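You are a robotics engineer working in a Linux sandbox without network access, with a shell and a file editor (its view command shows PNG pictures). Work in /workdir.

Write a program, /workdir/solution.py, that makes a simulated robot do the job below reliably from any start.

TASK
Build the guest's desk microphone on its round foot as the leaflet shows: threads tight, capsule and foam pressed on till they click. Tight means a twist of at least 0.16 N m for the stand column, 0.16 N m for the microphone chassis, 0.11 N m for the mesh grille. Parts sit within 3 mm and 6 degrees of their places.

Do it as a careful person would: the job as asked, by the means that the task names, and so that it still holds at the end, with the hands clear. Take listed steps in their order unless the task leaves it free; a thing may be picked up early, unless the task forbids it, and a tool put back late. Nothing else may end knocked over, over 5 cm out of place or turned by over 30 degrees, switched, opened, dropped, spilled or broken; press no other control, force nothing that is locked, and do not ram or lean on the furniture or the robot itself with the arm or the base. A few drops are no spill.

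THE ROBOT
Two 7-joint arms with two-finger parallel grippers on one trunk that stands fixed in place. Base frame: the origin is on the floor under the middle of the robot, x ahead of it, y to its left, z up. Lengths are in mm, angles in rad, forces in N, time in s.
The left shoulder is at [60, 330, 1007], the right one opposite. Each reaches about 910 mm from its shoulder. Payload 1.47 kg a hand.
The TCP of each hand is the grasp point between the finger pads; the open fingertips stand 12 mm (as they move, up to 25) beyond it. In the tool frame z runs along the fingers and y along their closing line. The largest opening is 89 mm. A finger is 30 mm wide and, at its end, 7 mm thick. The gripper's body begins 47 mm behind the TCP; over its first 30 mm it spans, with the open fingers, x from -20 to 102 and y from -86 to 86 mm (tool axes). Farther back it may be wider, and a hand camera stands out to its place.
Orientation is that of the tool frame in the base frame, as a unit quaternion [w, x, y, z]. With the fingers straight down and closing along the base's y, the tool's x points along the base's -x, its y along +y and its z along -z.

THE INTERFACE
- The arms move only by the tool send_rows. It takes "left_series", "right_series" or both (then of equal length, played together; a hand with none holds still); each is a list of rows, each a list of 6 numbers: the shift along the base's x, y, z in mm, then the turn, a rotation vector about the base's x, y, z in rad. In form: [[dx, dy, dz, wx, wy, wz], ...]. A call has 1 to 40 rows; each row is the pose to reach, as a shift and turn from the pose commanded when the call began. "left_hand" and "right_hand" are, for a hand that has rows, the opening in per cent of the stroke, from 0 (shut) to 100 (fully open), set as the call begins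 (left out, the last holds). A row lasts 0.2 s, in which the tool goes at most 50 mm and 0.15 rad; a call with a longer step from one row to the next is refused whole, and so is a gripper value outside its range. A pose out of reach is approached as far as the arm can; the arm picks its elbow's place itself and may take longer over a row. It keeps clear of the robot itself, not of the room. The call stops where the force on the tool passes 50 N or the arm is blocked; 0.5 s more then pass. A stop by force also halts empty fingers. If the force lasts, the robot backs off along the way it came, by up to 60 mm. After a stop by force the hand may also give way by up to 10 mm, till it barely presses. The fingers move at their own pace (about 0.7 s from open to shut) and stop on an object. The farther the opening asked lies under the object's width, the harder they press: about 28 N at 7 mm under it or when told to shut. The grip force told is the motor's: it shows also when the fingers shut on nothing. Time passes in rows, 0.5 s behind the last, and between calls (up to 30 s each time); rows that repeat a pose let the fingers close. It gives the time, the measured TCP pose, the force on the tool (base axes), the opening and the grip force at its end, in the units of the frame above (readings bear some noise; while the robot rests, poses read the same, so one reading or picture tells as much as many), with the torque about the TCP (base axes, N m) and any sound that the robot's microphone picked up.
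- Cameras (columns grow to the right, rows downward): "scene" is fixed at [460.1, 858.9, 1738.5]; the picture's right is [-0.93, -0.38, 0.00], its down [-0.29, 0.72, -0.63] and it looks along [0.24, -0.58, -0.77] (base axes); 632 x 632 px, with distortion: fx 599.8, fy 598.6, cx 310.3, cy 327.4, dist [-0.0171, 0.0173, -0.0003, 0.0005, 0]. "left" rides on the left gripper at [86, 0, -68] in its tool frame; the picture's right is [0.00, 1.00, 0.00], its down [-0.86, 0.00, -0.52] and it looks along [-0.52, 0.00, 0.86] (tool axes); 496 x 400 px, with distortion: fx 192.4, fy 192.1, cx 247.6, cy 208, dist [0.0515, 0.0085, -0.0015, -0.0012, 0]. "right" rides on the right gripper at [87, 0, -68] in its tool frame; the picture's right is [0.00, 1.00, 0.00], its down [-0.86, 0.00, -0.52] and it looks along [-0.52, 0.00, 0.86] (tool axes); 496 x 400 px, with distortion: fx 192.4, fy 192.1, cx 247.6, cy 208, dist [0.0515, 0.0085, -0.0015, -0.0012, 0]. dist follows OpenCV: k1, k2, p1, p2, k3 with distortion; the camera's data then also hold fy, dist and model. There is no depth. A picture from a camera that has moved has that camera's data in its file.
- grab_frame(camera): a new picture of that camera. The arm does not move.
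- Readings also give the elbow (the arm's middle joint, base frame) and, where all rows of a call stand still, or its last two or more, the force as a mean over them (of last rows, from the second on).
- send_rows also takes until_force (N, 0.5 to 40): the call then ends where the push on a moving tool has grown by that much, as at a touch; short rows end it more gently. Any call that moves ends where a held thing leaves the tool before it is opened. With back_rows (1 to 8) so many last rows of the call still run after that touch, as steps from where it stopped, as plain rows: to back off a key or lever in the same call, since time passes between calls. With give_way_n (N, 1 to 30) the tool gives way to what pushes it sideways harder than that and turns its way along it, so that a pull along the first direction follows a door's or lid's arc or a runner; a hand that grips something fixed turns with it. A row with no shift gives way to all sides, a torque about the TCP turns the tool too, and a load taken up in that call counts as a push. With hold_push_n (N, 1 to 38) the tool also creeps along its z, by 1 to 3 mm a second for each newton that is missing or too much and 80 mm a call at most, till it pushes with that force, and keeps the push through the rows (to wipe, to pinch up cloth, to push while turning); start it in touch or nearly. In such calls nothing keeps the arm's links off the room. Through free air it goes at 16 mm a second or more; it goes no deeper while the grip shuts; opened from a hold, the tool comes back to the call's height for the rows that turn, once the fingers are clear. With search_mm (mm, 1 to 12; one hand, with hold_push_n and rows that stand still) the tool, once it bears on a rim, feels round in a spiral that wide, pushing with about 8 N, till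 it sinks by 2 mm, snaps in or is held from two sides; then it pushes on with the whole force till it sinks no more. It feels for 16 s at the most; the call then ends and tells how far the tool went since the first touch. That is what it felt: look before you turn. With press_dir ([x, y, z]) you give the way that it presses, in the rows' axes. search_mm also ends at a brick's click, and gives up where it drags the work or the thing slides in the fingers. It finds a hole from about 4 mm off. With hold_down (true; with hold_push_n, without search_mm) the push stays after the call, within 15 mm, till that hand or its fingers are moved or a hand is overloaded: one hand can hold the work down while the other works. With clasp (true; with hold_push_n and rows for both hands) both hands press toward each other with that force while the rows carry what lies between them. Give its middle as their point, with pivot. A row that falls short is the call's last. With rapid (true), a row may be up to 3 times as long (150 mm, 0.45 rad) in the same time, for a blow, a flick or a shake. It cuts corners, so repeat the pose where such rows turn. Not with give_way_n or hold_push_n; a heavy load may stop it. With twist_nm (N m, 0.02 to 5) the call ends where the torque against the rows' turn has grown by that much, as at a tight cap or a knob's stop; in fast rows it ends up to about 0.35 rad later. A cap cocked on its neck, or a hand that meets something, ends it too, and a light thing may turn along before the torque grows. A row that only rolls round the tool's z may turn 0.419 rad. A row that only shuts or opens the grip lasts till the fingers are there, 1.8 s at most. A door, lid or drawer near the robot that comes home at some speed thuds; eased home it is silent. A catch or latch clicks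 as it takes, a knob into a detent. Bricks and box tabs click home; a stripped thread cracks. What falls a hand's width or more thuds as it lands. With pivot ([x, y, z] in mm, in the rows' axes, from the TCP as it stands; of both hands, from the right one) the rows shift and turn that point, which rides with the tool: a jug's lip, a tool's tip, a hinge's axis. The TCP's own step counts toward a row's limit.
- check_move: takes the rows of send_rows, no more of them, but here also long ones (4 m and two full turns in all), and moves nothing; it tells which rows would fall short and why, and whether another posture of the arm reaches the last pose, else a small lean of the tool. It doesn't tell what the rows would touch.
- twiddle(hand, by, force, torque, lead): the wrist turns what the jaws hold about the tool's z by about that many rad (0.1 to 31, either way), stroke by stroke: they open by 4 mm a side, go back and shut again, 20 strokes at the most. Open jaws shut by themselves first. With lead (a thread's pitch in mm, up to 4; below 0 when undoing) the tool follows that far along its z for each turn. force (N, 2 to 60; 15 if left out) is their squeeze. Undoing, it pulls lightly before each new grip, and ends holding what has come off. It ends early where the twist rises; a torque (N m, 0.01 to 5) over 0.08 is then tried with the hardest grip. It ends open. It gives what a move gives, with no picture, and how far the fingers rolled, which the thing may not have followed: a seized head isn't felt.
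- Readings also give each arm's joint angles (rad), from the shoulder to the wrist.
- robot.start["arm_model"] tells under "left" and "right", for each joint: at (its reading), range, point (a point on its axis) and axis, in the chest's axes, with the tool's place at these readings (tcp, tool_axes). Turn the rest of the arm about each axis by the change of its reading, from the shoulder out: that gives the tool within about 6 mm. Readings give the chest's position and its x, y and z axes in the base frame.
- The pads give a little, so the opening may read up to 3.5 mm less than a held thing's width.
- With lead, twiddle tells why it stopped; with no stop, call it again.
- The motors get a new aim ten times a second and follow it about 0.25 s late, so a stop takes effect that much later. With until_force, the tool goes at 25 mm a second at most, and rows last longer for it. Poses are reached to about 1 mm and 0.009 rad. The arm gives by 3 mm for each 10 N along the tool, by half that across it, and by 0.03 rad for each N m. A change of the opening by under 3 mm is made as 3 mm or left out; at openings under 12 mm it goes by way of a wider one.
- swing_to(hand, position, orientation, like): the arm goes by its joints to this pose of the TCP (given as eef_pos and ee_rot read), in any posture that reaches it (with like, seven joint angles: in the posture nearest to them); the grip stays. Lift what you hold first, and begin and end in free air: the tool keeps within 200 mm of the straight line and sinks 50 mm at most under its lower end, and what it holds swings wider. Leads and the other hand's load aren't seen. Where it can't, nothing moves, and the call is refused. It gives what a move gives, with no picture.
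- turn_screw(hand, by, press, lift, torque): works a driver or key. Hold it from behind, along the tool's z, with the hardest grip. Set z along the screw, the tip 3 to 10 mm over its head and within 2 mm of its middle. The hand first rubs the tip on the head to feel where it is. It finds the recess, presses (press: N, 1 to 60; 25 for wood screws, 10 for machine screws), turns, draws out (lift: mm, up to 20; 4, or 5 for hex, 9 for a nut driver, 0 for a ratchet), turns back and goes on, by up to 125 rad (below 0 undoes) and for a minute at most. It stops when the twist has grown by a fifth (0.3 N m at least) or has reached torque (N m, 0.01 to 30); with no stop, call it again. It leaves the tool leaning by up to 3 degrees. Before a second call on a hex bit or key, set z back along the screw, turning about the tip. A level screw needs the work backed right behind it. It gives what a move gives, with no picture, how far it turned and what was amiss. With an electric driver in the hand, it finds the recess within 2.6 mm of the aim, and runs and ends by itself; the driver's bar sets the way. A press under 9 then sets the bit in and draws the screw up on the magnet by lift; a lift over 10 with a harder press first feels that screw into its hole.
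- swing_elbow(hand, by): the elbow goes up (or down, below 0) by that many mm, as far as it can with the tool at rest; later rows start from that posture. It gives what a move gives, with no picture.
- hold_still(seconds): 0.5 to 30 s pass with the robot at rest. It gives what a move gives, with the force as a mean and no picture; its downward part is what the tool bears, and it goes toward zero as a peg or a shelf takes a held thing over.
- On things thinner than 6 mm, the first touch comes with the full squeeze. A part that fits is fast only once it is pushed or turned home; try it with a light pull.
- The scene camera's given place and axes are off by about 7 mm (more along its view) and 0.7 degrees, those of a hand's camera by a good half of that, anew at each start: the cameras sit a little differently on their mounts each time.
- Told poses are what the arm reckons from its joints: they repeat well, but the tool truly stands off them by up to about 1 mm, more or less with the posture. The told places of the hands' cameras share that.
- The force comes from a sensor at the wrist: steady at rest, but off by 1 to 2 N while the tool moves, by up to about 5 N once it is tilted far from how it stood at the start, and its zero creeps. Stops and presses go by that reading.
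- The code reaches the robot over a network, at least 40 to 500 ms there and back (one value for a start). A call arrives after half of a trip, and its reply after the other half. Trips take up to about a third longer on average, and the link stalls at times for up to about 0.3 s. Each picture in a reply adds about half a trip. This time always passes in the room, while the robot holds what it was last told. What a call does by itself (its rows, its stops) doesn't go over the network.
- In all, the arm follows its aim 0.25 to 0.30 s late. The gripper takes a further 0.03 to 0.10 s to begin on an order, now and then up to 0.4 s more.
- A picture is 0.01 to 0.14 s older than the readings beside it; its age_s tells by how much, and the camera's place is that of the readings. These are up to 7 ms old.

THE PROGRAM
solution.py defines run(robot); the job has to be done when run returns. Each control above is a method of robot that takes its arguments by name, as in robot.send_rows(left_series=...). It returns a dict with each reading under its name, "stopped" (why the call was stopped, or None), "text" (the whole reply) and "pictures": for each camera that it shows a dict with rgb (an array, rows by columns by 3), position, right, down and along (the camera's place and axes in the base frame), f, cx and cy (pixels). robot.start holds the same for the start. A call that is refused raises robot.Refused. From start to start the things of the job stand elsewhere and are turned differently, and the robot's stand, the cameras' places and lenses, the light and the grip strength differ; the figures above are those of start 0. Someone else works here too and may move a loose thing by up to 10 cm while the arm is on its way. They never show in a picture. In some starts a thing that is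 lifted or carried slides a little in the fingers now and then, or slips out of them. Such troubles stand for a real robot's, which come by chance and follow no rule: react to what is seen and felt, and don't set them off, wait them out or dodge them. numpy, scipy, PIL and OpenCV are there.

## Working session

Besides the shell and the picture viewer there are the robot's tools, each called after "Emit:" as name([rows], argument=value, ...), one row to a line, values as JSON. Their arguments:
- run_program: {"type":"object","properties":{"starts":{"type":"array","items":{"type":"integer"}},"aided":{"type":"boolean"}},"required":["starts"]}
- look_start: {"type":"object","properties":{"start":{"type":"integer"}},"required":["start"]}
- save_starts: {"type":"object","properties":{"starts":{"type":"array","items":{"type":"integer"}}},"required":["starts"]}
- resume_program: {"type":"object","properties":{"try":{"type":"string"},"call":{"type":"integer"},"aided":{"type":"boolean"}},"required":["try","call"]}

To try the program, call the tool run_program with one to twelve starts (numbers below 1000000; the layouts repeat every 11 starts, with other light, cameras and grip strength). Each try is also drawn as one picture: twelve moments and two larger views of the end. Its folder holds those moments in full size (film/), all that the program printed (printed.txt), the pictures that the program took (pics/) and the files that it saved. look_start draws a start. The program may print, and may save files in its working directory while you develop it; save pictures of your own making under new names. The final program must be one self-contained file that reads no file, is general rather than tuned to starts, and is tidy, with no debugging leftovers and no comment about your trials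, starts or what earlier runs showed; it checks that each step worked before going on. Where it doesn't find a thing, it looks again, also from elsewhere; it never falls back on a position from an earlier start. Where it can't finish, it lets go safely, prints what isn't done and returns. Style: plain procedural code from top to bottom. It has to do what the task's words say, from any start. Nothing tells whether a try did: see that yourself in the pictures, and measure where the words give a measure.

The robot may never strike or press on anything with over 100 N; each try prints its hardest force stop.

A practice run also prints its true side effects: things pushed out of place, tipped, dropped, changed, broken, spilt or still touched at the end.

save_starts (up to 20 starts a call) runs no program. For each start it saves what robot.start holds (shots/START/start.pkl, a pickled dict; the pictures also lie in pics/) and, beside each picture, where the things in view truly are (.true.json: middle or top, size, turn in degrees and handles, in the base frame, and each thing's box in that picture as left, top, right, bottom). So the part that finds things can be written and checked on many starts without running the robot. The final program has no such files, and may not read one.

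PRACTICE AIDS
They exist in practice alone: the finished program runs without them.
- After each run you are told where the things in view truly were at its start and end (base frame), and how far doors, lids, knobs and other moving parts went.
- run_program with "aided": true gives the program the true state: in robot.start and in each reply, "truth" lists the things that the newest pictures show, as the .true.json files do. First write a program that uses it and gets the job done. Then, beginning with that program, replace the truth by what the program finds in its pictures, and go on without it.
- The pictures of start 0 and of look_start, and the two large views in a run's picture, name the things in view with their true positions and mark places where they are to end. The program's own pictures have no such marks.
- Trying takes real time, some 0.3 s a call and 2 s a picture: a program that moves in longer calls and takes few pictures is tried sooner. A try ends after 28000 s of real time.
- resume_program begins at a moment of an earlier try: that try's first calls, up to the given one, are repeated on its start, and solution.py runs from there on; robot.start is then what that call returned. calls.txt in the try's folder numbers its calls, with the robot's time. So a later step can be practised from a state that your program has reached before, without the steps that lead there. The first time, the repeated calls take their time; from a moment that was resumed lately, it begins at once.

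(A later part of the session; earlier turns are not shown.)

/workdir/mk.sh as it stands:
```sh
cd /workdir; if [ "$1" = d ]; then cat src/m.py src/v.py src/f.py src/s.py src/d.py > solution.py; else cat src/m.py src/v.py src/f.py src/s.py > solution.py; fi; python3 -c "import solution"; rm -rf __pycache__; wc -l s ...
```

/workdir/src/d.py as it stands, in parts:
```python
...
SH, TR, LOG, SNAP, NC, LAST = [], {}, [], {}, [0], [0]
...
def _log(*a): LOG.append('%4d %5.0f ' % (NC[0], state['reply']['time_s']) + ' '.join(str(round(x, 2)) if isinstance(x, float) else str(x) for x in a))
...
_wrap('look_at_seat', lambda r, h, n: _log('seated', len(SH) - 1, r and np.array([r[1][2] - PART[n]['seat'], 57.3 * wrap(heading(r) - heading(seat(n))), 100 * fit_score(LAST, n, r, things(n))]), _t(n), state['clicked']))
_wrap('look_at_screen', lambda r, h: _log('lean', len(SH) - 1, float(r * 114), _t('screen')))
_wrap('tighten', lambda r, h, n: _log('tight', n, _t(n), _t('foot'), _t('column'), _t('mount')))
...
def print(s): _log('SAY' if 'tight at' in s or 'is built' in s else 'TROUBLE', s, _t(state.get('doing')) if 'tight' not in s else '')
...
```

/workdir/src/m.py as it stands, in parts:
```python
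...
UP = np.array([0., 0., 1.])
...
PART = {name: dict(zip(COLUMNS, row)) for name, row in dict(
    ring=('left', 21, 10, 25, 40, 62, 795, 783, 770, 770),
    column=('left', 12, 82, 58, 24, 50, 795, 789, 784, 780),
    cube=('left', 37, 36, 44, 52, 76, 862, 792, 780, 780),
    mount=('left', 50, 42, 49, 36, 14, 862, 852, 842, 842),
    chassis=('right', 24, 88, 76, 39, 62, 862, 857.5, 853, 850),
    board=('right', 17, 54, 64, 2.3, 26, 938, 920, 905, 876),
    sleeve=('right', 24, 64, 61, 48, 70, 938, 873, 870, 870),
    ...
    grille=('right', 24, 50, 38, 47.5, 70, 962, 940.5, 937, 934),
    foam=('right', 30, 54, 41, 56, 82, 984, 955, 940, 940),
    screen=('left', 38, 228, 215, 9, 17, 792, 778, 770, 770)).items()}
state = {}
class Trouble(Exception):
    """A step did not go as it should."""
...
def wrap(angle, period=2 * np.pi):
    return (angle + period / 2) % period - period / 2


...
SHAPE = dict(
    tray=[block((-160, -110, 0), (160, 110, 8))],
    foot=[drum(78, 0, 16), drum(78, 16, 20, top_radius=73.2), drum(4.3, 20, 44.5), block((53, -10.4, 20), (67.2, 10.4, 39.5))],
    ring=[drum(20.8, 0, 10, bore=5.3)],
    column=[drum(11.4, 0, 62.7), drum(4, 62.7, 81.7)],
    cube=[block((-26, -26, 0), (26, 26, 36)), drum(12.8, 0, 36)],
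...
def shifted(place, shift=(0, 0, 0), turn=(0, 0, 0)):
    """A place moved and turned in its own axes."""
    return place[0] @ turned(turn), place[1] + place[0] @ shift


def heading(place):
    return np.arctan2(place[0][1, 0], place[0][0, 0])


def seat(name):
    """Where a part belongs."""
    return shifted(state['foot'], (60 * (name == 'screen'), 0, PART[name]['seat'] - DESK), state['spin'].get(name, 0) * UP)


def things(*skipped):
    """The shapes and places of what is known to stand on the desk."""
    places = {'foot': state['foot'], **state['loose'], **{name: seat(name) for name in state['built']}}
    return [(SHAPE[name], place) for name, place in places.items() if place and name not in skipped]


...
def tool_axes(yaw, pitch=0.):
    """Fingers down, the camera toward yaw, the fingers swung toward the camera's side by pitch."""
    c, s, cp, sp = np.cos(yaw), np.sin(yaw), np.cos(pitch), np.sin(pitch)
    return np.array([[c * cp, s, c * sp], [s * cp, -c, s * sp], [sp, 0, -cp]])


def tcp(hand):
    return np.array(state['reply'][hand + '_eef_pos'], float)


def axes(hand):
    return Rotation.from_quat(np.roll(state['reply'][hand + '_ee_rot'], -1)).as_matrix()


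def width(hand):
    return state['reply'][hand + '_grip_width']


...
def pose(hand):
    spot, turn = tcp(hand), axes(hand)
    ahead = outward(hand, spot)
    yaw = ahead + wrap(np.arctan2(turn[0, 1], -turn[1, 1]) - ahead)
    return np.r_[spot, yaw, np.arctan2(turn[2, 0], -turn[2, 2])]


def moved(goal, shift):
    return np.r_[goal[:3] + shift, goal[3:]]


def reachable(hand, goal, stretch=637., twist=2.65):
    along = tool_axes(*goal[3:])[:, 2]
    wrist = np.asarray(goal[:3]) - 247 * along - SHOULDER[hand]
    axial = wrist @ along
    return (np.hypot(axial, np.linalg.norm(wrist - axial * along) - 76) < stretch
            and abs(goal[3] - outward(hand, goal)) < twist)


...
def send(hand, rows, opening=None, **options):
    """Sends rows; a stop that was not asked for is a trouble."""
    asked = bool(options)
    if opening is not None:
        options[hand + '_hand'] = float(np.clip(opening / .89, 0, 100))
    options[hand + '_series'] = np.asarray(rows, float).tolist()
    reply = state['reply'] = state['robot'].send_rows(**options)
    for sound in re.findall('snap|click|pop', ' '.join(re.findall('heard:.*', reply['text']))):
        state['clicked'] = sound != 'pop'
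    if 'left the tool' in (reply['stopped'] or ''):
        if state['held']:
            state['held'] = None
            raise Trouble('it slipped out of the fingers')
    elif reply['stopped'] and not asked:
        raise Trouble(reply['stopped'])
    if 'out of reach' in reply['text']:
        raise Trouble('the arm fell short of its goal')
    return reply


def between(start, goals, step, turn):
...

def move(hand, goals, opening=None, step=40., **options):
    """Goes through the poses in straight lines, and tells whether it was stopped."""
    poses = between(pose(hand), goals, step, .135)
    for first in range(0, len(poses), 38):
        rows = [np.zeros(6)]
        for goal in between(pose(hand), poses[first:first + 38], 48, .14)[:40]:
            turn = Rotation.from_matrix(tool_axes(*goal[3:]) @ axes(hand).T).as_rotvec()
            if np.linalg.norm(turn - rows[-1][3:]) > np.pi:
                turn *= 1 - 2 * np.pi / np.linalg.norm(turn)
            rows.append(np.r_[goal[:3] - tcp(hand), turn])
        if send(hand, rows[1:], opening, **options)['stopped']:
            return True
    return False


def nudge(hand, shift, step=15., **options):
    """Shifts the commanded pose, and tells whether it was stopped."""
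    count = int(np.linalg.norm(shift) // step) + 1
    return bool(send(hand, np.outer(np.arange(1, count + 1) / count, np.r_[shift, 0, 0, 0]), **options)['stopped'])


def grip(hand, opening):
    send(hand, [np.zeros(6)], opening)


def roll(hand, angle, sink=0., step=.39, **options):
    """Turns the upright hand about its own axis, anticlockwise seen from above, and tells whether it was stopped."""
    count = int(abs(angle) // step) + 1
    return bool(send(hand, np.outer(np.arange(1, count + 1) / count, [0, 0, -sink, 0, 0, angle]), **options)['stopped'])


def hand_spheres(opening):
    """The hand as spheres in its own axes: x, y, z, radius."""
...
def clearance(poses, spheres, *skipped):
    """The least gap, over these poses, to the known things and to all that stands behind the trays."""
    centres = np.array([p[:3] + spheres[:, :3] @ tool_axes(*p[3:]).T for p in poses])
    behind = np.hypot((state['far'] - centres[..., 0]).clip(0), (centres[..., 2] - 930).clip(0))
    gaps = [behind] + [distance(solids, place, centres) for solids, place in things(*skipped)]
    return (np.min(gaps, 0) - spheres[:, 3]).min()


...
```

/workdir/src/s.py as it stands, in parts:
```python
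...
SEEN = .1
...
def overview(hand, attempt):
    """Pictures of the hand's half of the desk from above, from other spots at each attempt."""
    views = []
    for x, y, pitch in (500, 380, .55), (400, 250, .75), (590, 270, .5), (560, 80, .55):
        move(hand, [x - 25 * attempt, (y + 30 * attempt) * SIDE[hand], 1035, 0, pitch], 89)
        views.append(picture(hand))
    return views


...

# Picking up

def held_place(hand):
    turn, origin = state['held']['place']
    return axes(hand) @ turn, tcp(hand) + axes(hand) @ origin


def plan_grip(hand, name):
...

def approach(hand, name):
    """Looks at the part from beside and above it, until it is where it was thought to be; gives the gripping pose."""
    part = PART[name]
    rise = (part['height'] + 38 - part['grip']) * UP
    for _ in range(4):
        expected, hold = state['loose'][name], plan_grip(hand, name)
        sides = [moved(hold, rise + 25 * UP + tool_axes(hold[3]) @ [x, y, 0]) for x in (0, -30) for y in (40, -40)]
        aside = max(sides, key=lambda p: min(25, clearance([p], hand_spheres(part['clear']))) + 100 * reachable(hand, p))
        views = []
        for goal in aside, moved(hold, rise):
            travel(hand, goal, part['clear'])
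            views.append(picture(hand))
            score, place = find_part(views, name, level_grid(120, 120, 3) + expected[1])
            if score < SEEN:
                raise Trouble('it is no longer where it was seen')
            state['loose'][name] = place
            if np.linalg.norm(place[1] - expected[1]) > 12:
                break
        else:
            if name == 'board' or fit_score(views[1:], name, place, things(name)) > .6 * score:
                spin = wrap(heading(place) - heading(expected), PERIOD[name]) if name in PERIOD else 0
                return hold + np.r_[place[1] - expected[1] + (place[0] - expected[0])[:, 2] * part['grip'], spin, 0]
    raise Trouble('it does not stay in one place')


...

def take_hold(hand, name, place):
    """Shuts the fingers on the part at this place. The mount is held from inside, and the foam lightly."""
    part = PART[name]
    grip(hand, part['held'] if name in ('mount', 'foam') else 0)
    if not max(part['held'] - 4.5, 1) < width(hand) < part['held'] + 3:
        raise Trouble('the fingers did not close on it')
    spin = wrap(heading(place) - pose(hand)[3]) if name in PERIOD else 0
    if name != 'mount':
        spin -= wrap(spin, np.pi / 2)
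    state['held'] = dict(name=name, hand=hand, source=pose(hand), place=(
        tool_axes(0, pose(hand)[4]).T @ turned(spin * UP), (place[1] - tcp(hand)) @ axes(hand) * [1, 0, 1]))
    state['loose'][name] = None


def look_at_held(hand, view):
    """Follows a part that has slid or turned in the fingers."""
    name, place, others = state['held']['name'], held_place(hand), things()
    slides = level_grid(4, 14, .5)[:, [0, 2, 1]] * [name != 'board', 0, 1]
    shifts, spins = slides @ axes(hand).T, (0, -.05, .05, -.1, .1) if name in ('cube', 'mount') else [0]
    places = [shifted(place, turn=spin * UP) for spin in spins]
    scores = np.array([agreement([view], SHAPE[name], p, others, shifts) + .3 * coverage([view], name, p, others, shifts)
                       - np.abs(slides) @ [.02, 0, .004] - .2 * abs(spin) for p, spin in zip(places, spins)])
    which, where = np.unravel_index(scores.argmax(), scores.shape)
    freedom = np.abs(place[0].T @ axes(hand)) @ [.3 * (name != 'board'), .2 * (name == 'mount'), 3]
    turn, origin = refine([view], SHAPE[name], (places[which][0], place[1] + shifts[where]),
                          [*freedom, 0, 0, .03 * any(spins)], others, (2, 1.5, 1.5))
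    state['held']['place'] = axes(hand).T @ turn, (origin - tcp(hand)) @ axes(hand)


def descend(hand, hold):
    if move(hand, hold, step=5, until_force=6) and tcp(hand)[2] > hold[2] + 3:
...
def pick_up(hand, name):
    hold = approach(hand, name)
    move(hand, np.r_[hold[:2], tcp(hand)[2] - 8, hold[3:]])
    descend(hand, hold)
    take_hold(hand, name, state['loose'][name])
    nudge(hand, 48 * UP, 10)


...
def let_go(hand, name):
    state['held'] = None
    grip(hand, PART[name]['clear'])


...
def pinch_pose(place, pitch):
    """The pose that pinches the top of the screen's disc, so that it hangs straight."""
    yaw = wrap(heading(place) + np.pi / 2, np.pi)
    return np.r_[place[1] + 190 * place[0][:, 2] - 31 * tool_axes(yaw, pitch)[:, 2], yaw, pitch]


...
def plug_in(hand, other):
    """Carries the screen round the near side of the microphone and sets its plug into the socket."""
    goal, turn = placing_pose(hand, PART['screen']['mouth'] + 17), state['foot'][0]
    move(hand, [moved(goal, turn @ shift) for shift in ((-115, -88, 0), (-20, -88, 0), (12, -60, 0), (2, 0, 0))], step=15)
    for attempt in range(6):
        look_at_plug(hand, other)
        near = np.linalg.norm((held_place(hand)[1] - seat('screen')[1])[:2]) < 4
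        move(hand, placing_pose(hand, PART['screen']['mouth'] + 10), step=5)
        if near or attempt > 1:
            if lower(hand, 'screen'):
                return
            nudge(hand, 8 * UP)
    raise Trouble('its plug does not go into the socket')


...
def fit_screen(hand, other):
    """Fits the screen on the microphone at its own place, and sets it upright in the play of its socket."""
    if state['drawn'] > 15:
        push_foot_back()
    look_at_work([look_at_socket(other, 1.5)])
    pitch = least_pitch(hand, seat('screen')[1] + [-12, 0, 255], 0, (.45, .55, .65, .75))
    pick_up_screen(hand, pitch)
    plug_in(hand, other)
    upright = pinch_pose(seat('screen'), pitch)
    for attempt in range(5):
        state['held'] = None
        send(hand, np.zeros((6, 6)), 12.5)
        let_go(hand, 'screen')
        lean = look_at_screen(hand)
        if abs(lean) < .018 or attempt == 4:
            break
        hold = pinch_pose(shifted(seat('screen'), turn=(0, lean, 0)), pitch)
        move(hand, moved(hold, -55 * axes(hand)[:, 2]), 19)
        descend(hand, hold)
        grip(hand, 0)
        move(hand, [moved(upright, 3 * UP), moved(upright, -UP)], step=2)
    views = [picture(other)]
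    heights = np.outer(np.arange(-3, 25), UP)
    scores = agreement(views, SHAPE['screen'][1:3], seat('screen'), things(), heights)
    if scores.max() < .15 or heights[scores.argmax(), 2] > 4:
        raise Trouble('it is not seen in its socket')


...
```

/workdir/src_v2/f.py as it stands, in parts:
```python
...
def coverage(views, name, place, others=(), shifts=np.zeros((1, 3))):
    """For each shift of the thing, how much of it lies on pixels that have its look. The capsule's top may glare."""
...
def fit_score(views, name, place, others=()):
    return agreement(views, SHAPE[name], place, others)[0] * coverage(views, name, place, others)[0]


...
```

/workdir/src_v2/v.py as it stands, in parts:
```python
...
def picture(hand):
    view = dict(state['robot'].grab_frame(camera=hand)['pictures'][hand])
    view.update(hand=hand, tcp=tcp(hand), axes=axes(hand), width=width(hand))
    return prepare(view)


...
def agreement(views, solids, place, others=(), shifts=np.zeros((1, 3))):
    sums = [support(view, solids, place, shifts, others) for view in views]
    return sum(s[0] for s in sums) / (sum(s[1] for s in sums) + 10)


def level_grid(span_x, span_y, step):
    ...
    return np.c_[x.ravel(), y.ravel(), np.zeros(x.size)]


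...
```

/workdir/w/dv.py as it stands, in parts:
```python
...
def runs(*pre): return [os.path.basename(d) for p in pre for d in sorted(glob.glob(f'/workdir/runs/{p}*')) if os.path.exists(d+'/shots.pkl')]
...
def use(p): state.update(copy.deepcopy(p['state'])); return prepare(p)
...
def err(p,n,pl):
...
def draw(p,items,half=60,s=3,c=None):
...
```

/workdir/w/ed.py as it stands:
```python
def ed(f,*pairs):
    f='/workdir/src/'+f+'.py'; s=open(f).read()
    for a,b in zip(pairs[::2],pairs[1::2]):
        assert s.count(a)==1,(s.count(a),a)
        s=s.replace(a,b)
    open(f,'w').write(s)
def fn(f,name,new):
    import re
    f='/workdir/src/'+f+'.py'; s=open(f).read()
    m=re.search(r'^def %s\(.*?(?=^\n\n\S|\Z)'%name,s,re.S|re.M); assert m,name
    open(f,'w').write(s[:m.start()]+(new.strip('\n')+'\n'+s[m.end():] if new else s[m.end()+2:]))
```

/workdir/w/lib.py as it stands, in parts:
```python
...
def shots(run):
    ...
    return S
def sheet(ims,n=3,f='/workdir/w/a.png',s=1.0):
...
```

View /workdir/w/a.png

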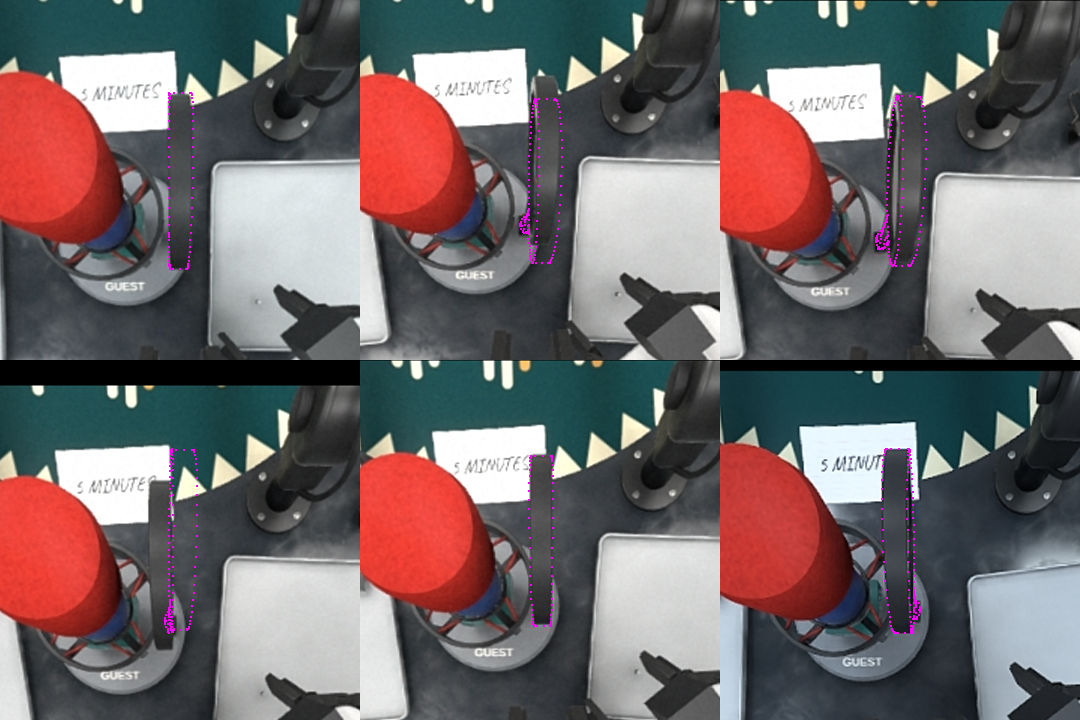

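```bash
cd /workdir; awk '/ plug /{p=1} p' runs/024_start46/log.txt | sed 's/ q \[[^]]*\]//; s/fit_screen\///; s/screen //; s/ y-90//' | grep -v look_at_screen | cut -c6-135 | head -42; grep work runs/024_start46/log.txt | tail -2
```

```text
  860 plug [-82.5   0.1 200.2] [ 0.2 -0.9 40. ] [-0.  -0.2] [ 0.1 -0.3  1.   0.1]
  860    . plug_in/move l 2 [ 606.1  -57.2 1018.3] F [-0.7  2.  -0.5] -0.1 w 9.0 <0 -58 z801 t0>  
  864    . plug_in/lower/move l 2 [ 605.9  -57.7 1011.5] F [-0.3  2.2 -0.6] -0.11 w 9.0 <0 -59 z794 y-91 t0>  
  865    . lower/settle/nudge l 1 [ 605.9  -57.8 1011.8] F [-0.4  1.9 -0.6] -0.1 w 9.0 <0 -59 z795 y-91 t0>  
  866    . plug_in/lower/nudge l 5 [605.8 -58.6 991.9] F [-0.5  1.6 -0.6] -0.11 w 9.0 <0 -60 z775 y-91 t0>  
  868    . plug_in/lower/nudge l 8 [605.5 -58.8 987.3] F [-0.6  1.9  0.5] -0.1 w 9.0 <0 -60 z770 y-91 t0>  ['stopped in row 7 (lef
  870 lowered [-0.3 -0.9  1.2] <0 -60 z770 y-91 t0> True
  870    . fit/fit_l 6 [605.5 -58.8 987.3] F [-0.5  2.1  0. ] -0.11 w 12.1 <screen 0 -60 z770 y-91 t0>  
  873    . let_go/grip l 1 [605.5 -58.8 987.3] F [-0.5  2.1  0. ] -0.11 w 16.8 <0 -62 z770 y-91 t1>  
  878 lean 69 3.65 <0 -63 z770 t2>
  878    . fit/move l 2 [ 582.4  -63.6 1036.3] F [-1.   2.  -0.3] -0.1 w 19.9 <0 -63 z770 t2>  
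  880    . descend/move l 11 [606.6 -64.3 988.6] F [-0.7  1.6 -0.3] -0.07 w 19.9 <0 -63 z770 t2>  
  883    . fit/grip l 1 [606.6 -63.8 988.8] F [-0.6  2.7  0. ] -0.08 w 9.4 <0 -63 z770 t1>  
  885    . fit/move l 6 [606.4 -58.1 988.8] F [-1.   2.1  2.6] -0.08 w 9.4 <0 -60 z770 y-91 t0>  
  887    . fit/fit_l 6 [606.5 -58.2 986.7] F [-0.8  1.9  0.1] -0.09 w 12.1 <screen 0 -59 z770 y-91 t1>  
  889    . let_go/grip l 1 [606.5 -58.2 986.7] F [-0.9  1.9  0.1] -0.09 w 16.8 <0 -58 z770 t1>  
  894 lean 70 4.56 <0 -64 z770 t2>
  894    . fit/move l 2 [ 582.3  -64.9 1037. ] F [-0.6  2.1 -0.4] -0.1 w 19.9 <0 -64 z770 t2>  
  897    . descend/move l 11 [606.4 -65.3 988.8] F [-0.6  1.7 -0.3] -0.09 w 19.9 <0 -64 z770 t2>  
  900    . fit/grip l 1 [606.5 -64.8 987.9] F [-0.3  3.5  0. ] -0.08 w 9.4 <0 -63 z770 t1>  
  902    . fit/move l 6 [607.2 -59.  987.8] F [0.4 2.1 1.3] -0.09 w 9.4 <0 -60 z770 t0>  
  904    . fit/fit_l 6 [607.  -58.7 987. ] F [-0.7  1.8 -0.1] -0.09 w 12.1 <screen -1 -61 z770 t0>  
  906    . let_go/grip l 1 [607.  -58.6 987. ] F [-0.6  1.8 -0.3] -0.09 w 16.8 <-1 -58 z770 t1>  
  911 lean 71 -3.19 <-1 -57 z770 t2>
  911    . fit/move l 2 [ 582.2  -51.9 1037.8] F [-0.5  1.8 -0.2] -0.08 w 19.9 <-1 -57 z770 t2>  
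  914    . descend/move l 12 [606.5 -53.2 988.3] F [-0.7  1.8 -0.1] -0.09 w 19.9 <-1 -56 z770 t2>  
  918    . fit/grip l 1 [606.3 -53.9 988.5] F [-0.4 -0.1  0. ] -0.11 w 9.4 <-1 -58 z770 y-91 t1>  
  919    . fit/move l 5 [606.5 -58.1 988.2] F [-1.1  1.   2.6] -0.1 w 9.4 <0 -60 z770 t0>  
  921    . fit/fit_l 6 [606.4 -56.7 986.2] F [-0.6  1.9 -0.1] -0.1 w 12.1 <screen 0 -58 z770 t1>  
  924    . let_go/grip l 1 [606.4 -56.7 986.2] F [-0.7  1.9 -0.1] -0.1 w 16.8 <0 -58 z770 t1>  
  929 lean 72 -1.82 <0 -58 z770 t1>
  929    . withdraw/travel/move l 10 [ 429.7  330.2 1000.2] F [-0.8  0.9  0. ] 0.0 w 16.8 <0 -58 z770 t1>  
  933 SAY The microphone is built. <0 -58 z770 t1>
  933    . free_hand/nudge l 2 [ 429.6  329.8 1030.7] F [-0.9  1.1 -0.5] 0.0 w 16.8 <0 -58 z770 t1>  
  935    . withdraw/travel/move l 1 [430.6 329.7 999.7] F [-0.9  1.1 -0.3] 0.0 w 16.8 <0 -58 z770 t1>  
  936    . free_hand/nudge r 5 [ 523.7 -138.6  909.8] F [-0.5 -1.  -0.1] 0.01 w 59.7 <0 -58 z770 t1>  
  938    . withdraw/travel/move r 7 [ 430.4 -330.1 1000.3] F [-0.8 -0.5 -0.5] -0.01 w 59.7 <0 -58 z770 t1>  
  940 end <foot 620 1 z750 t0> <ring 0 -1 z770 y-25 t0> <column 0 0 z780 y-126 t0> <cube 1 0 z780 y-90 t0> <mount 0 -1 z842 y-91 t
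 465   829 work [64] [620.5   2.7 750. ] [ 0.5  1.7 -0.  -0.6]
 479   860 work [67, 68] [620.5   2.  750. ] [ 0.5  1.  -0.  -0.5]
```

```bash
cd /workdir/w; cat > t21.py <<'E'
from dv import *
ims=[]
for r in runs('024'):
    S=shots(r)
    if S[-1]['tag']!='fit_screen': continue
    V=[use(p) for p in S[-2:]]; p=V[-1]
    t0=time.time(); lean=np.zeros(3)
    for axis in 1,0,1:
        leans=np.tile(lean,(31,1)); leans[:,axis]=np.linspace(-.06,.06,31)
        sc=[agreement(V,SHAPE['screen'][1:],shifted(seat('screen'),turn=l),things())[0] for l in leans]
        lean=leans[np.argmax(sc)]
        if axis==0: print(np.array(sc)[::2])
    t=np.array(p['truth']['screen']['centre'][:2])-p['truth']['foot']['centre'][:2]-[0,-60]
    pl=shifted(seat('screen'),turn=lean)
    print(r,t,pl[0][:2,2]*114,max(sc),time.time()-t0)
    ims.append(draw(p,[('screen',pl)],200,1.2,c=(248,200)))
sheet(ims[:4],2)
E
python3 t21.py
```

```text
[0.17 0.16 0.18 0.21 0.23 0.25 0.28 0.3  0.34 0.39 0.43 0.45 0.45 0.37 0.34 0.31]
024_start45 [-4.  0.] [-3.19 -0.43] 0.45459554505887717 1.1796350479125977
[0.23 0.26 0.32 0.36 0.4  0.43 0.47 0.48 0.49 0.43 0.36 0.33 0.29 0.24 0.21 0.2 ]
024_start46 [0. 2.] [0.01 1.37] 0.49977408172012106 1.131328821182251
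[0.24 0.28 0.31 0.34 0.38 0.45 0.51 0.55 0.53 0.48 0.42 0.34 0.29 0.28 0.26 0.23]
024_start47 [0. 2.] [0.44 1.83] 0.5539871335962933 1.1947875022888184
[0.26 0.29 0.35 0.38 0.43 0.48 0.52 0.54 0.52 0.44 0.36 0.31 0.28 0.25 0.24 0.22]
024_start50 [0. 0.] [ 0.45 -0.46] 0.5449670984222533 1.1149506568908691
```

View /workdir/w/a.png

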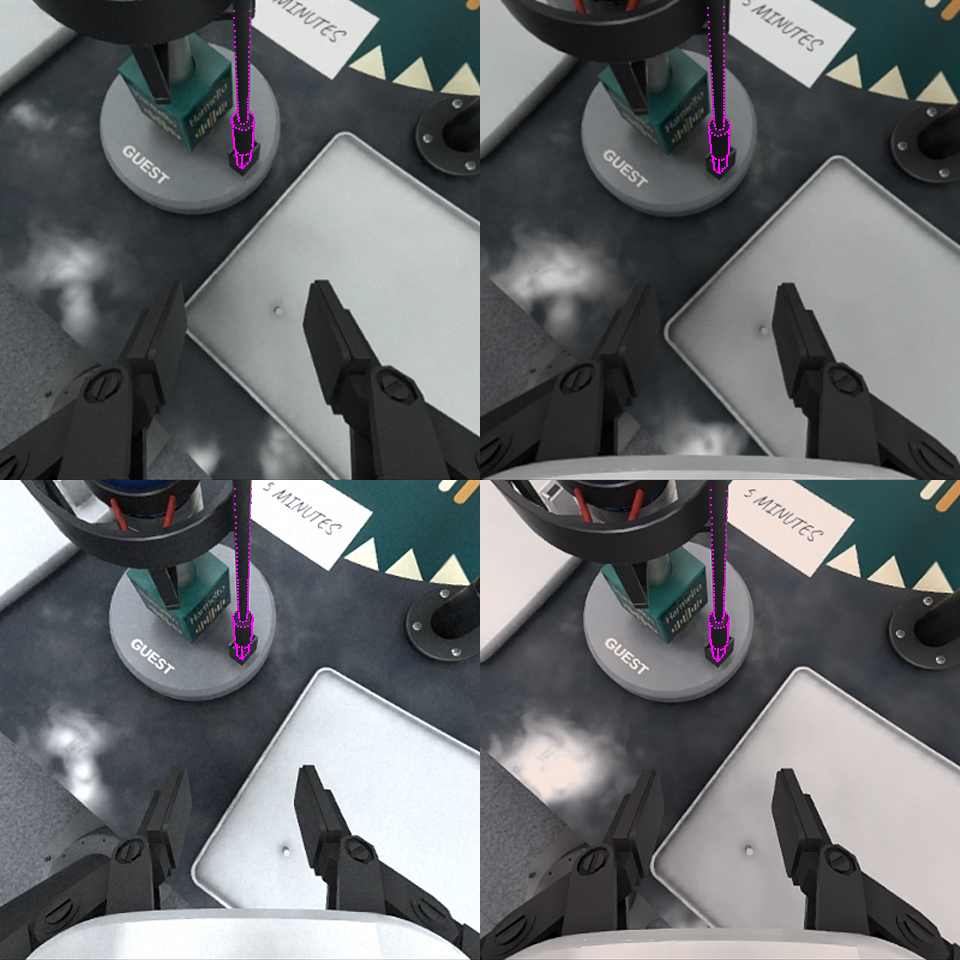

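```bash
cd /workdir; cp -r src src_v3; cd w; cat > e1.py <<'E'
from ed import *
ed('m', "foam=('right', 30, 54, 41, 56, 82, 984, 955, 940, 940)", "foam=('right', 30, 54, 41, 54, 82, 984, 975, 940, 940)",
"""    if 'left the tool' in (reply['stopped'] or ''):
        if state['held']:
            state['held'] = None
            raise Trouble('it slipped out of the fingers')
    elif reply['stopped'] and not asked:
""", """    slipped = 'left the tool' in (reply['stopped'] or '')
    if state['held'] and not still_held(slipped):
        let_go(state['held']['hand'], state['held']['name'])
        raise Trouble('it slipped out of the fingers')
    if reply['stopped'] and not asked and not slipped:
""")
fn('m','move','''
def move(hand, goals, opening=None, step=40., **options):
    """Goes through the poses in straight lines, and tells whether it was stopped."""
    poses = between(pose(hand), goals, step, .135)
    for _ in range(12):
        rows = [np.zeros(6)]
        for goal in between(pose(hand), poses[:38], 48, .14)[:40]:
            turn = Rotation.from_matrix(tool_axes(*goal[3:]) @ axes(hand).T).as_rotvec()
            if np.linalg.norm(turn - rows[-1][3:]) > np.pi:
                turn *= 1 - 2 * np.pi / np.linalg.norm(turn)
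            rows.append(np.r_[goal[:3] - tcp(hand), turn])
        stopped = send(hand, rows[1:], opening, **options)['stopped']
        if stopped and 'left the tool' not in stopped:
            return True
        reached = np.linalg.norm((poses[:38] - pose(hand)) * [1, 1, 1, 100, 100], axis=1).argmin()
        poses = poses[reached if stopped else 38:]
        if not poses:
            return False
    raise Trouble('the move is stopped again and again')
''')
ed('s', '''def take_hold(hand, name, place):
    """Shuts the fingers on the part at this place. The mount is held from inside, and the foam lightly."""
    part = PART[name]
    grip(hand, part['held'] if name in ('mount', 'foam') else 0)
    if not max(part['held'] - 4.5, 1) < width(hand) < part['held'] + 3:
''', '''def closed_on(hand, name):
    return max(PART[name]['held'] - 4.5, 1) < width(hand) < PART[name]['held'] + 5.5


def still_held(doubted):
    """Whether the part is still in the fingers. Of a lightly held one only a picture tells."""
    name, hand = state['held']['name'], state['held']['hand']
    if name not in LIGHTLY_HELD:
        return closed_on(hand, name)
    slides = np.outer(np.arange(-5, 20), axes(hand)[:, 2])
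    return not doubted or coverage([picture(hand)], name, held_place(hand), (), slides).max() > .4


def take_hold(hand, name, place):
    """Shuts the fingers on the part at this place."""
    grip(hand, PART[name]['held'] if name in LIGHTLY_HELD else 0)
    if not closed_on(hand, name):
''',
'''# Picking up

''', '''# Picking up

# The mount is held by spreading the fingers inside it, and the foam must stay round.
LIGHTLY_HELD = 'mount', 'foam'


''',
'''    slides = level_grid(4, 14, .5)[:, [0, 2, 1]] * [name != 'board', 0, 1]
''', '''    across = name not in ('board', 'foam')
    slides = level_grid(4 * across, 14, .5)[:, [0, 2, 1]]
''',
"[.3 * (name != 'board'), .2", "[.3 * across, .2",
'''    state['held']['place'] = axes(hand).T @ turn, (origin - tcp(hand)) @ axes(hand)


def descend''', '''    if np.linalg.norm(origin - place[1]) > 12 or fit_score([view], name, (turn, origin), others) < SEEN / 2:
        raise Trouble('it does not sit well in the fingers')
    state['held']['place'] = axes(hand).T @ turn, (origin - tcp(hand)) @ axes(hand)


def descend''',
'''    nudge(hand, 48 * UP, 10)
''', '''    move(hand, moved(pose(hand), 48 * UP), step=10)
    if name in LIGHTLY_HELD:
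        look_at_held(hand, picture(hand))
''',
'''    yaw = wrap(heading(place) + np.pi / 2, np.pi)
''', '''    yaw = wrap(heading(place) + np.pi / 2, np.pi)
    pitch -= place[0][:, 2] @ tool_axes(yaw)[:, 0]
''')
fn('s','look_at_screen','''
def look_at_screen(hand, other):
    """Backs off from the disc, and sees with both cameras how it leans in its socket."""
    nudge(hand, -60 * axes(hand)[:, 2])
    nudge(hand, tool_axes(pose(hand)[3]) @ [-60, 0, 30])
    views, lean = [picture(hand), picture(other)], np.zeros(3)
    for axis in 1, 0, 1:
        leans = np.tile(lean, (31, 1))
        leans[:, axis] = np.linspace(-.06, .06, 31)
        lean = max(leans, key=lambda turn: agreement(views, SHAPE['screen'][1:], shifted(seat('screen'), turn=turn), things())[0])
    place, heights = shifted(seat('screen'), turn=lean), np.outer(np.arange(-3, 25), UP)
    scores = agreement(views, SHAPE['screen'][1:], place, things(), heights)
    if scores.max() < .2 or heights[scores.argmax(), 2] > 4:
        raise Trouble('it is not seen in its socket')
    return place
''')
ed('s', '''        lean = look_at_screen(hand)
        if abs(lean) < .018 or attempt == 4:
            break
        hold = pinch_pose(shifted(seat('screen'), turn=(0, lean, 0)), pitch)
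''', '''        place = look_at_screen(hand, other)
        if np.linalg.norm(place[0][:2, 2]) < .019 or attempt == 5:
            return
        hold = pinch_pose(place, pitch)
''', 'for attempt in range(5):\n        state[', 'for attempt in range(6):\n        state[',
'''    views = [picture(other)]
    heights = np.outer(np.arange(-3, 25), UP)
    scores = agreement(views, SHAPE['screen'][1:3], seat('screen'), things(), heights)
    if scores.max() < .15 or heights[scores.argmax(), 2] > 4:
        raise Trouble('it is not seen in its socket')
''', '')
ed('d', "lambda r, h: _log('lean', len(SH) - 1, float(r * 114)", "lambda r, h, o: _log('lean', len(SH) - 1, r[0][:2, 2] * 114")
E
python3 e1.py; cat > t22.py <<'E'
from dv import *
import collections
D=collections.defaultdict(list)
for r in runs(*sys.argv[1:]):
    for p in shots(r):
        if p['tag'] not in('bring_over','lower'): continue
        use(p); n=state['held']['name']; h=p['hand']
        state['reply']={h+'_eef_pos':p['tcp'],h+'_ee_rot':np.roll(Rotation.from_matrix(p['axes']).as_quat(),1),h+'_grip_width':p['width']}
        o=state['held']['place'][1]
        c=coverage([p],n,held_place(h),(),np.outer(np.arange(-5,20),axes(h)[:,2])).max()
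        try: look_at_held(h,p)
        except Trouble: print('TROUBLE',r,n,p['tag'])
        D[n].append((fit_score([p],n,held_place(h),things()),c,(state['held']['place'][1]-o)[2],err(p,n,held_place(h))[2]))
for n,v in D.items(): v=np.array(v); print(n,len(v),'score',v[:,0].min().round(2),np.median(v[:,0]).round(2),'cov',v[:,1].min().round(2),'slide',v[:,2].min().round(1),v[:,2].max().round(1),'zerr',v[:,3].min().round(1),v[:,3].max().round(1))
E
python3 t22.py 019 024
```

```text
ring 21 score 0.52 0.62 cov 0.95 slide -0.8 1.4 zerr -1.3 0.8
column 20 score 0.22 0.3 cov 0.66 slide -1.6 1.6 zerr -1.4 2.3
cube 17 score 0.56 0.64 cov 0.96 slide -0.7 8.3 zerr -0.7 1.2
mount 19 score 0.24 0.31 cov 0.59 slide -2.0 0.5 zerr -1.5 1.0
chassis 18 score 0.32 0.39 cov 0.7 slide -1.2 3.3 zerr -0.9 1.9
board 24 score 0.1 0.44 cov 0.49 slide -6.8 10.8 zerr -11.2 8.6
sleeve 17 score 0.47 0.54 cov 0.86 slide -1.6 1.4 zerr -1.9 1.8
capsule 13 score 0.43 0.49 cov 0.79 slide -1.4 2.5 zerr -2.7 1.4
grille 14 score 0.27 0.34 cov 0.66 slide -0.6 5.3 zerr -3.1 -0.2
foam 20 score 0.34 0.42 cov 0.93 slide -4.1 0.8 zerr -0.6 2.1
```

```bash
cd /workdir; awk '/hold board/{p=1} /===== sleeve/{p=0} p' runs/019_start40/log.txt | sed 's/ q \[[^]]*\]//; s/fit_part\///; s/board //' | grep -v settle | cut -c1-140 | head -32;  awk '/hold board/{p=1} /===== sleeve/{p=0} p' runs/024_start46/log.txt | sed 's/ q \[[^]]*\]//; s/fit_part\///; s/board //' | grep -v settle | cut -c1-140 | head -16
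```

```text
 243   415 hold 2.4 [-1.7  0. ] [-1.4  0.  63.4] [0.5 0.6 0.2 0.4]
 244   415    . pick_up/nudge r 5 [ 510.4 -350.3  866.2] F [ 0.   0.4 -0.2] 0.0 w 2.4 <-77 -397 z803 y-97 t0>  
 245   417    . bring_over/travel/move r 24 [ 587.4   44.4 1017.2] F [ 0.3  0.2 -0.1] 0.01 w 2.4 <1 -2 z953 y-99 t0>  
 246   422 held 41 [-1.4  0.  64.1] [ 0.5 -0.4  0.1 -0.4]
 246   422 work [41] [585.6  45.8 750. ] [-1.4 -1.2 -0.   0.2]
 247   422    . bring_over/move r 1 [ 584.8   45.1 1017.8] F [ 0.5  0.  -0.3] 0.0 w 2.4 <-2 -2 z954 y-99 t0>  
 248   424    . lower/move r 3 [ 584.9   44.8 1006.9] F [0.4 0.7 0. ] 0.0 w 2.4 <-2 -2 z943 y-99 t0>  
 252   428    . lower/nudge r 8 [585.8  45.5 986.7] F [0.8 0.8 0. ] 0.01 w 2.4 <-1 -1 z923 y-99 t0>  ['stopped in row 7 (right hand): the fo
 253   430 held 42 [-1.4 -0.  60.8] [ 0.   0.6  2.9 -0.3]
 254   430    . lower/nudge r 1 [585.8  45.2 991.8] F [ 1.2  2.2 -1.2] 0.01 w 2.4 <-1 -1 z928 y-99 t0>  
 258   434    . lower/nudge r 6 [585.8  45.  982.3] F [ 2.2  3.6 -2.4] 0.02 w 2.4 <-1 -1 z919 y-99 t1>  ['stopped in row 5 (right hand): the
 259   435 held 43 [-1.4 -0.  57.7] [ 0.1  0.2  5.6 -0.2]
 260   435    . lower/nudge r 1 [585.4  44.9 986. ] F [ 2.5  3.4 -2.7] 0.03 w 2.4 <-1 -1 z922 y-99 t1>  
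 264   439    . lower/nudge r 5 [585.2  44.6 985.9] F [ 2.2  5.1 -1.3] 0.02 w 2.4 <-1 -1 z922 y-99 t1>  ['stopped in row 3 (right hand): the
 265   441    . lower/nudge r 1 [585.1  43.4 990.1] F [ 3.3  5.6 -3. ] 0.03 w 2.4 <-1 -2 z926 y-99 t1>  
 269   444    . lower/nudge r 6 [585.6  44.5 990. ] F [ 1.8  1.6 -1.1] 0.01 w 2.4 <-2 -1 z926 y-99 t1>  ['stopped in row 3 (right hand): the
 270   446    . lower/nudge r 1 [585.5  44.2 994.2] F [ 3.5  3.3 -2.9] 0.04 w 2.4 <-2 -1 z931 y-99 t2>  
 274   449    . lower/nudge r 7 [585.6  43.8 993.6] F [ 3.3  3.1 -2.1] 0.03 w 2.4 <-2 0 z930 y-99 t2>  ['stopped in row 3 (right hand): the 
 275   450    . lower/nudge r 1 [ 583.4   43.  1001.2] F [0.4 0.7 2.1] 0.0 w 2.4 <-4 -1 z938 y-99 t1>  
 279   454    . lower/nudge r 8 [586.1  44.7 980.9] F [ 2.8 -0.5 -1.2] 0.04 w 2.4 <-1 0 z917 y-99 t1>  ['stopped in row 7 (right hand): the 
 280   456    . lower/nudge r 1 [585.9  45.3 985.7] F [ 3.   0.4 -1.5] 0.04 w 2.4 <-1 1 z922 y-99 t1>  
 284   460    . lower/nudge r 5 [586.   44.1 972.6] F [ 3.7  1.2 -1.2] 0.04 w 2.4 <-1 0 z909 y-99 t2>  ['stopped in row 5 (right hand): the 
 284   462 lowered [ 1.2 -0.5 39. ] <-1 0 z909 y-99 t2> False
 285   462    . let_go/grip r 1 [584.3  44.5 973.6] F [ 0.2  0.3 -0.1] 0.0 w 26.1 <-1 0 z876 y-99 t0>  
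 286   463    . rise_from/nudge r 1 [584.   44.1 984.1] F [ 0.2  0.4 -0.4] -0.01 w 26.1 <-1 0 z876 y-99 t0>  
 287   464 work [44] [586.2  44.8 750. ] [-1.8 -0.2 -0.   0.4]
 287   464 seated 44 [-1.1 -9.4 20. ] <-1 0 z876 y-99 t0> False
 254   486 hold 2.3 [ 1.5 -0. ] [ 0.5  0.  64.7] [ 0.8  4.3 -0.   0.5]
 255   486    . pick_up/nudge r 5 [ 524.8 -370.1  867.3] F [-0.2 -0.5 -0.7] -0.01 w 2.3 <-96 -374 z802 y-91 t0>  
 256   488    . bring_over/travel/move r 23 [ 620.2    0.5 1018.3] F [ 0.  -0.4 -1.1] -0.01 w 2.3 <0 -3 z954 y-89 t0>  
 257   493 held 42 [ 0.5 -0.  75.5] [  0.3   3.7 -11.2   0.1]
 257   493 work [42] [619.7   1.7 750. ] [-0.3  1.7 -0.   0.1]
 258   493    . bring_over/move r 1 [ 619.9    2.  1028. ] F [ 0.2 -0.4 -0.2] -0.01 w 2.3 <0 -1 z964 y-89 t0>  
 259   495    . lower/move r 3 [ 619.     1.5 1018.5] F [ 0.1 -0.7 -0.4] -0.01 w 2.3 <-1 -2 z954 y-89 t0>  
 261   498    . lower/nudge r 8 [ 619.     2.1 1001.3] F [ 0.3 -0.2 -0.2] -0.01 w 2.3 <-1 -1 z937 y-89 t0>  ['stopped in row 6 (right hand):
 262   500 held 43 [ 0.5 -0.  71.7] [-0.   3.4 -7.4  0.1]
 263   500    . lower/nudge r 1 [ 619.2    1.9 1006.3] F [ 0.  -0.4 -0.6] -0.01 w 2.3 <0 -2 z942 y-89 t0>  
 266   504    . lower/nudge r 6 [ 620.     1.2 1002.1] F [ 0.  -0.5  0.1] -0.01 w 2.3 <0 -2 z938 y-89 t0>  ['stopped in row 3 (right hand): 
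 267   506 held 44 [ 0.5 -0.  72. ] [-0.   3.5 -7.9  0.1]
 268   506    . lower/nudge r 1 [ 619.8    1.3 1007.3] F [-0.2 -0.1 -0.7] -0.02 w 2.3 <0 -2 z943 y-89 t0>  
 272   511    . lower/nudge r 7 [619.1   2.9 982.7] F [ 0.7  1.8 -0.3] 0.0 w 2.3 <0 0 z918 y-89 t0>  
 273   513    . lower/nudge r 4 [619.6   2.8 977.3] F [-0.5  1.6  0.2] -0.01 w 2.3 <0 0 z913 y-89 t0>  
 273   515 lowered [-0.1  1.6 29.3] <0 0 z913 y-89 t0> False
```

```bash
cd /workdir/w; cat > e1.py <<'E'
from ed import *
ed('m', "26, 938, 920, 905, 876)", "26, 938, 926, 905, 876)")
ed('s', '''        sides = [moved(hold, rise + 25 * UP + tool_axes(hold[3]) @ [x, y, 0]) for x in (0, -30) for y in (40, -40)]
        aside = max(sides, key=lambda p: min(25, clearance([p], hand_spheres(part['clear']))) + 100 * reachable(hand, p))
        views = []
        for goal in aside, moved(hold, rise):
''', '''        views = []
        for goal in aside(hand, moved(hold, rise), part['clear']), moved(hold, rise):
''', '''def approach(hand, name):
    """Looks at the part from beside and above it,''', '''def aside(hand, above, opening):
    """A pose near this one that shows the same spot from another side: turned if there is room, else shifted."""
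    turns = [above + [0, 0, 10, turn, 0] for turn in (1.3, -1.3)]
    shifts = [moved(above, 25 * UP + tool_axes(above[3]) @ [x, y, 0]) for x in (0, -30) for y in (40, -40)]
    return max(turns + shifts, key=lambda goal: min(22, clearance(between(above, goal, 15, .15), hand_spheres(opening)))
               + 100 * reachable(hand, goal) + 5 * (goal[3] != above[3]) - .5 * abs(goal[3] - pose(hand)[3]))


def approach(hand, name):
    """Looks at the part from two sides,''')
E
python3 e1.py; cd ..; sh mk.sh d
```

```text
1372 solution.py
```

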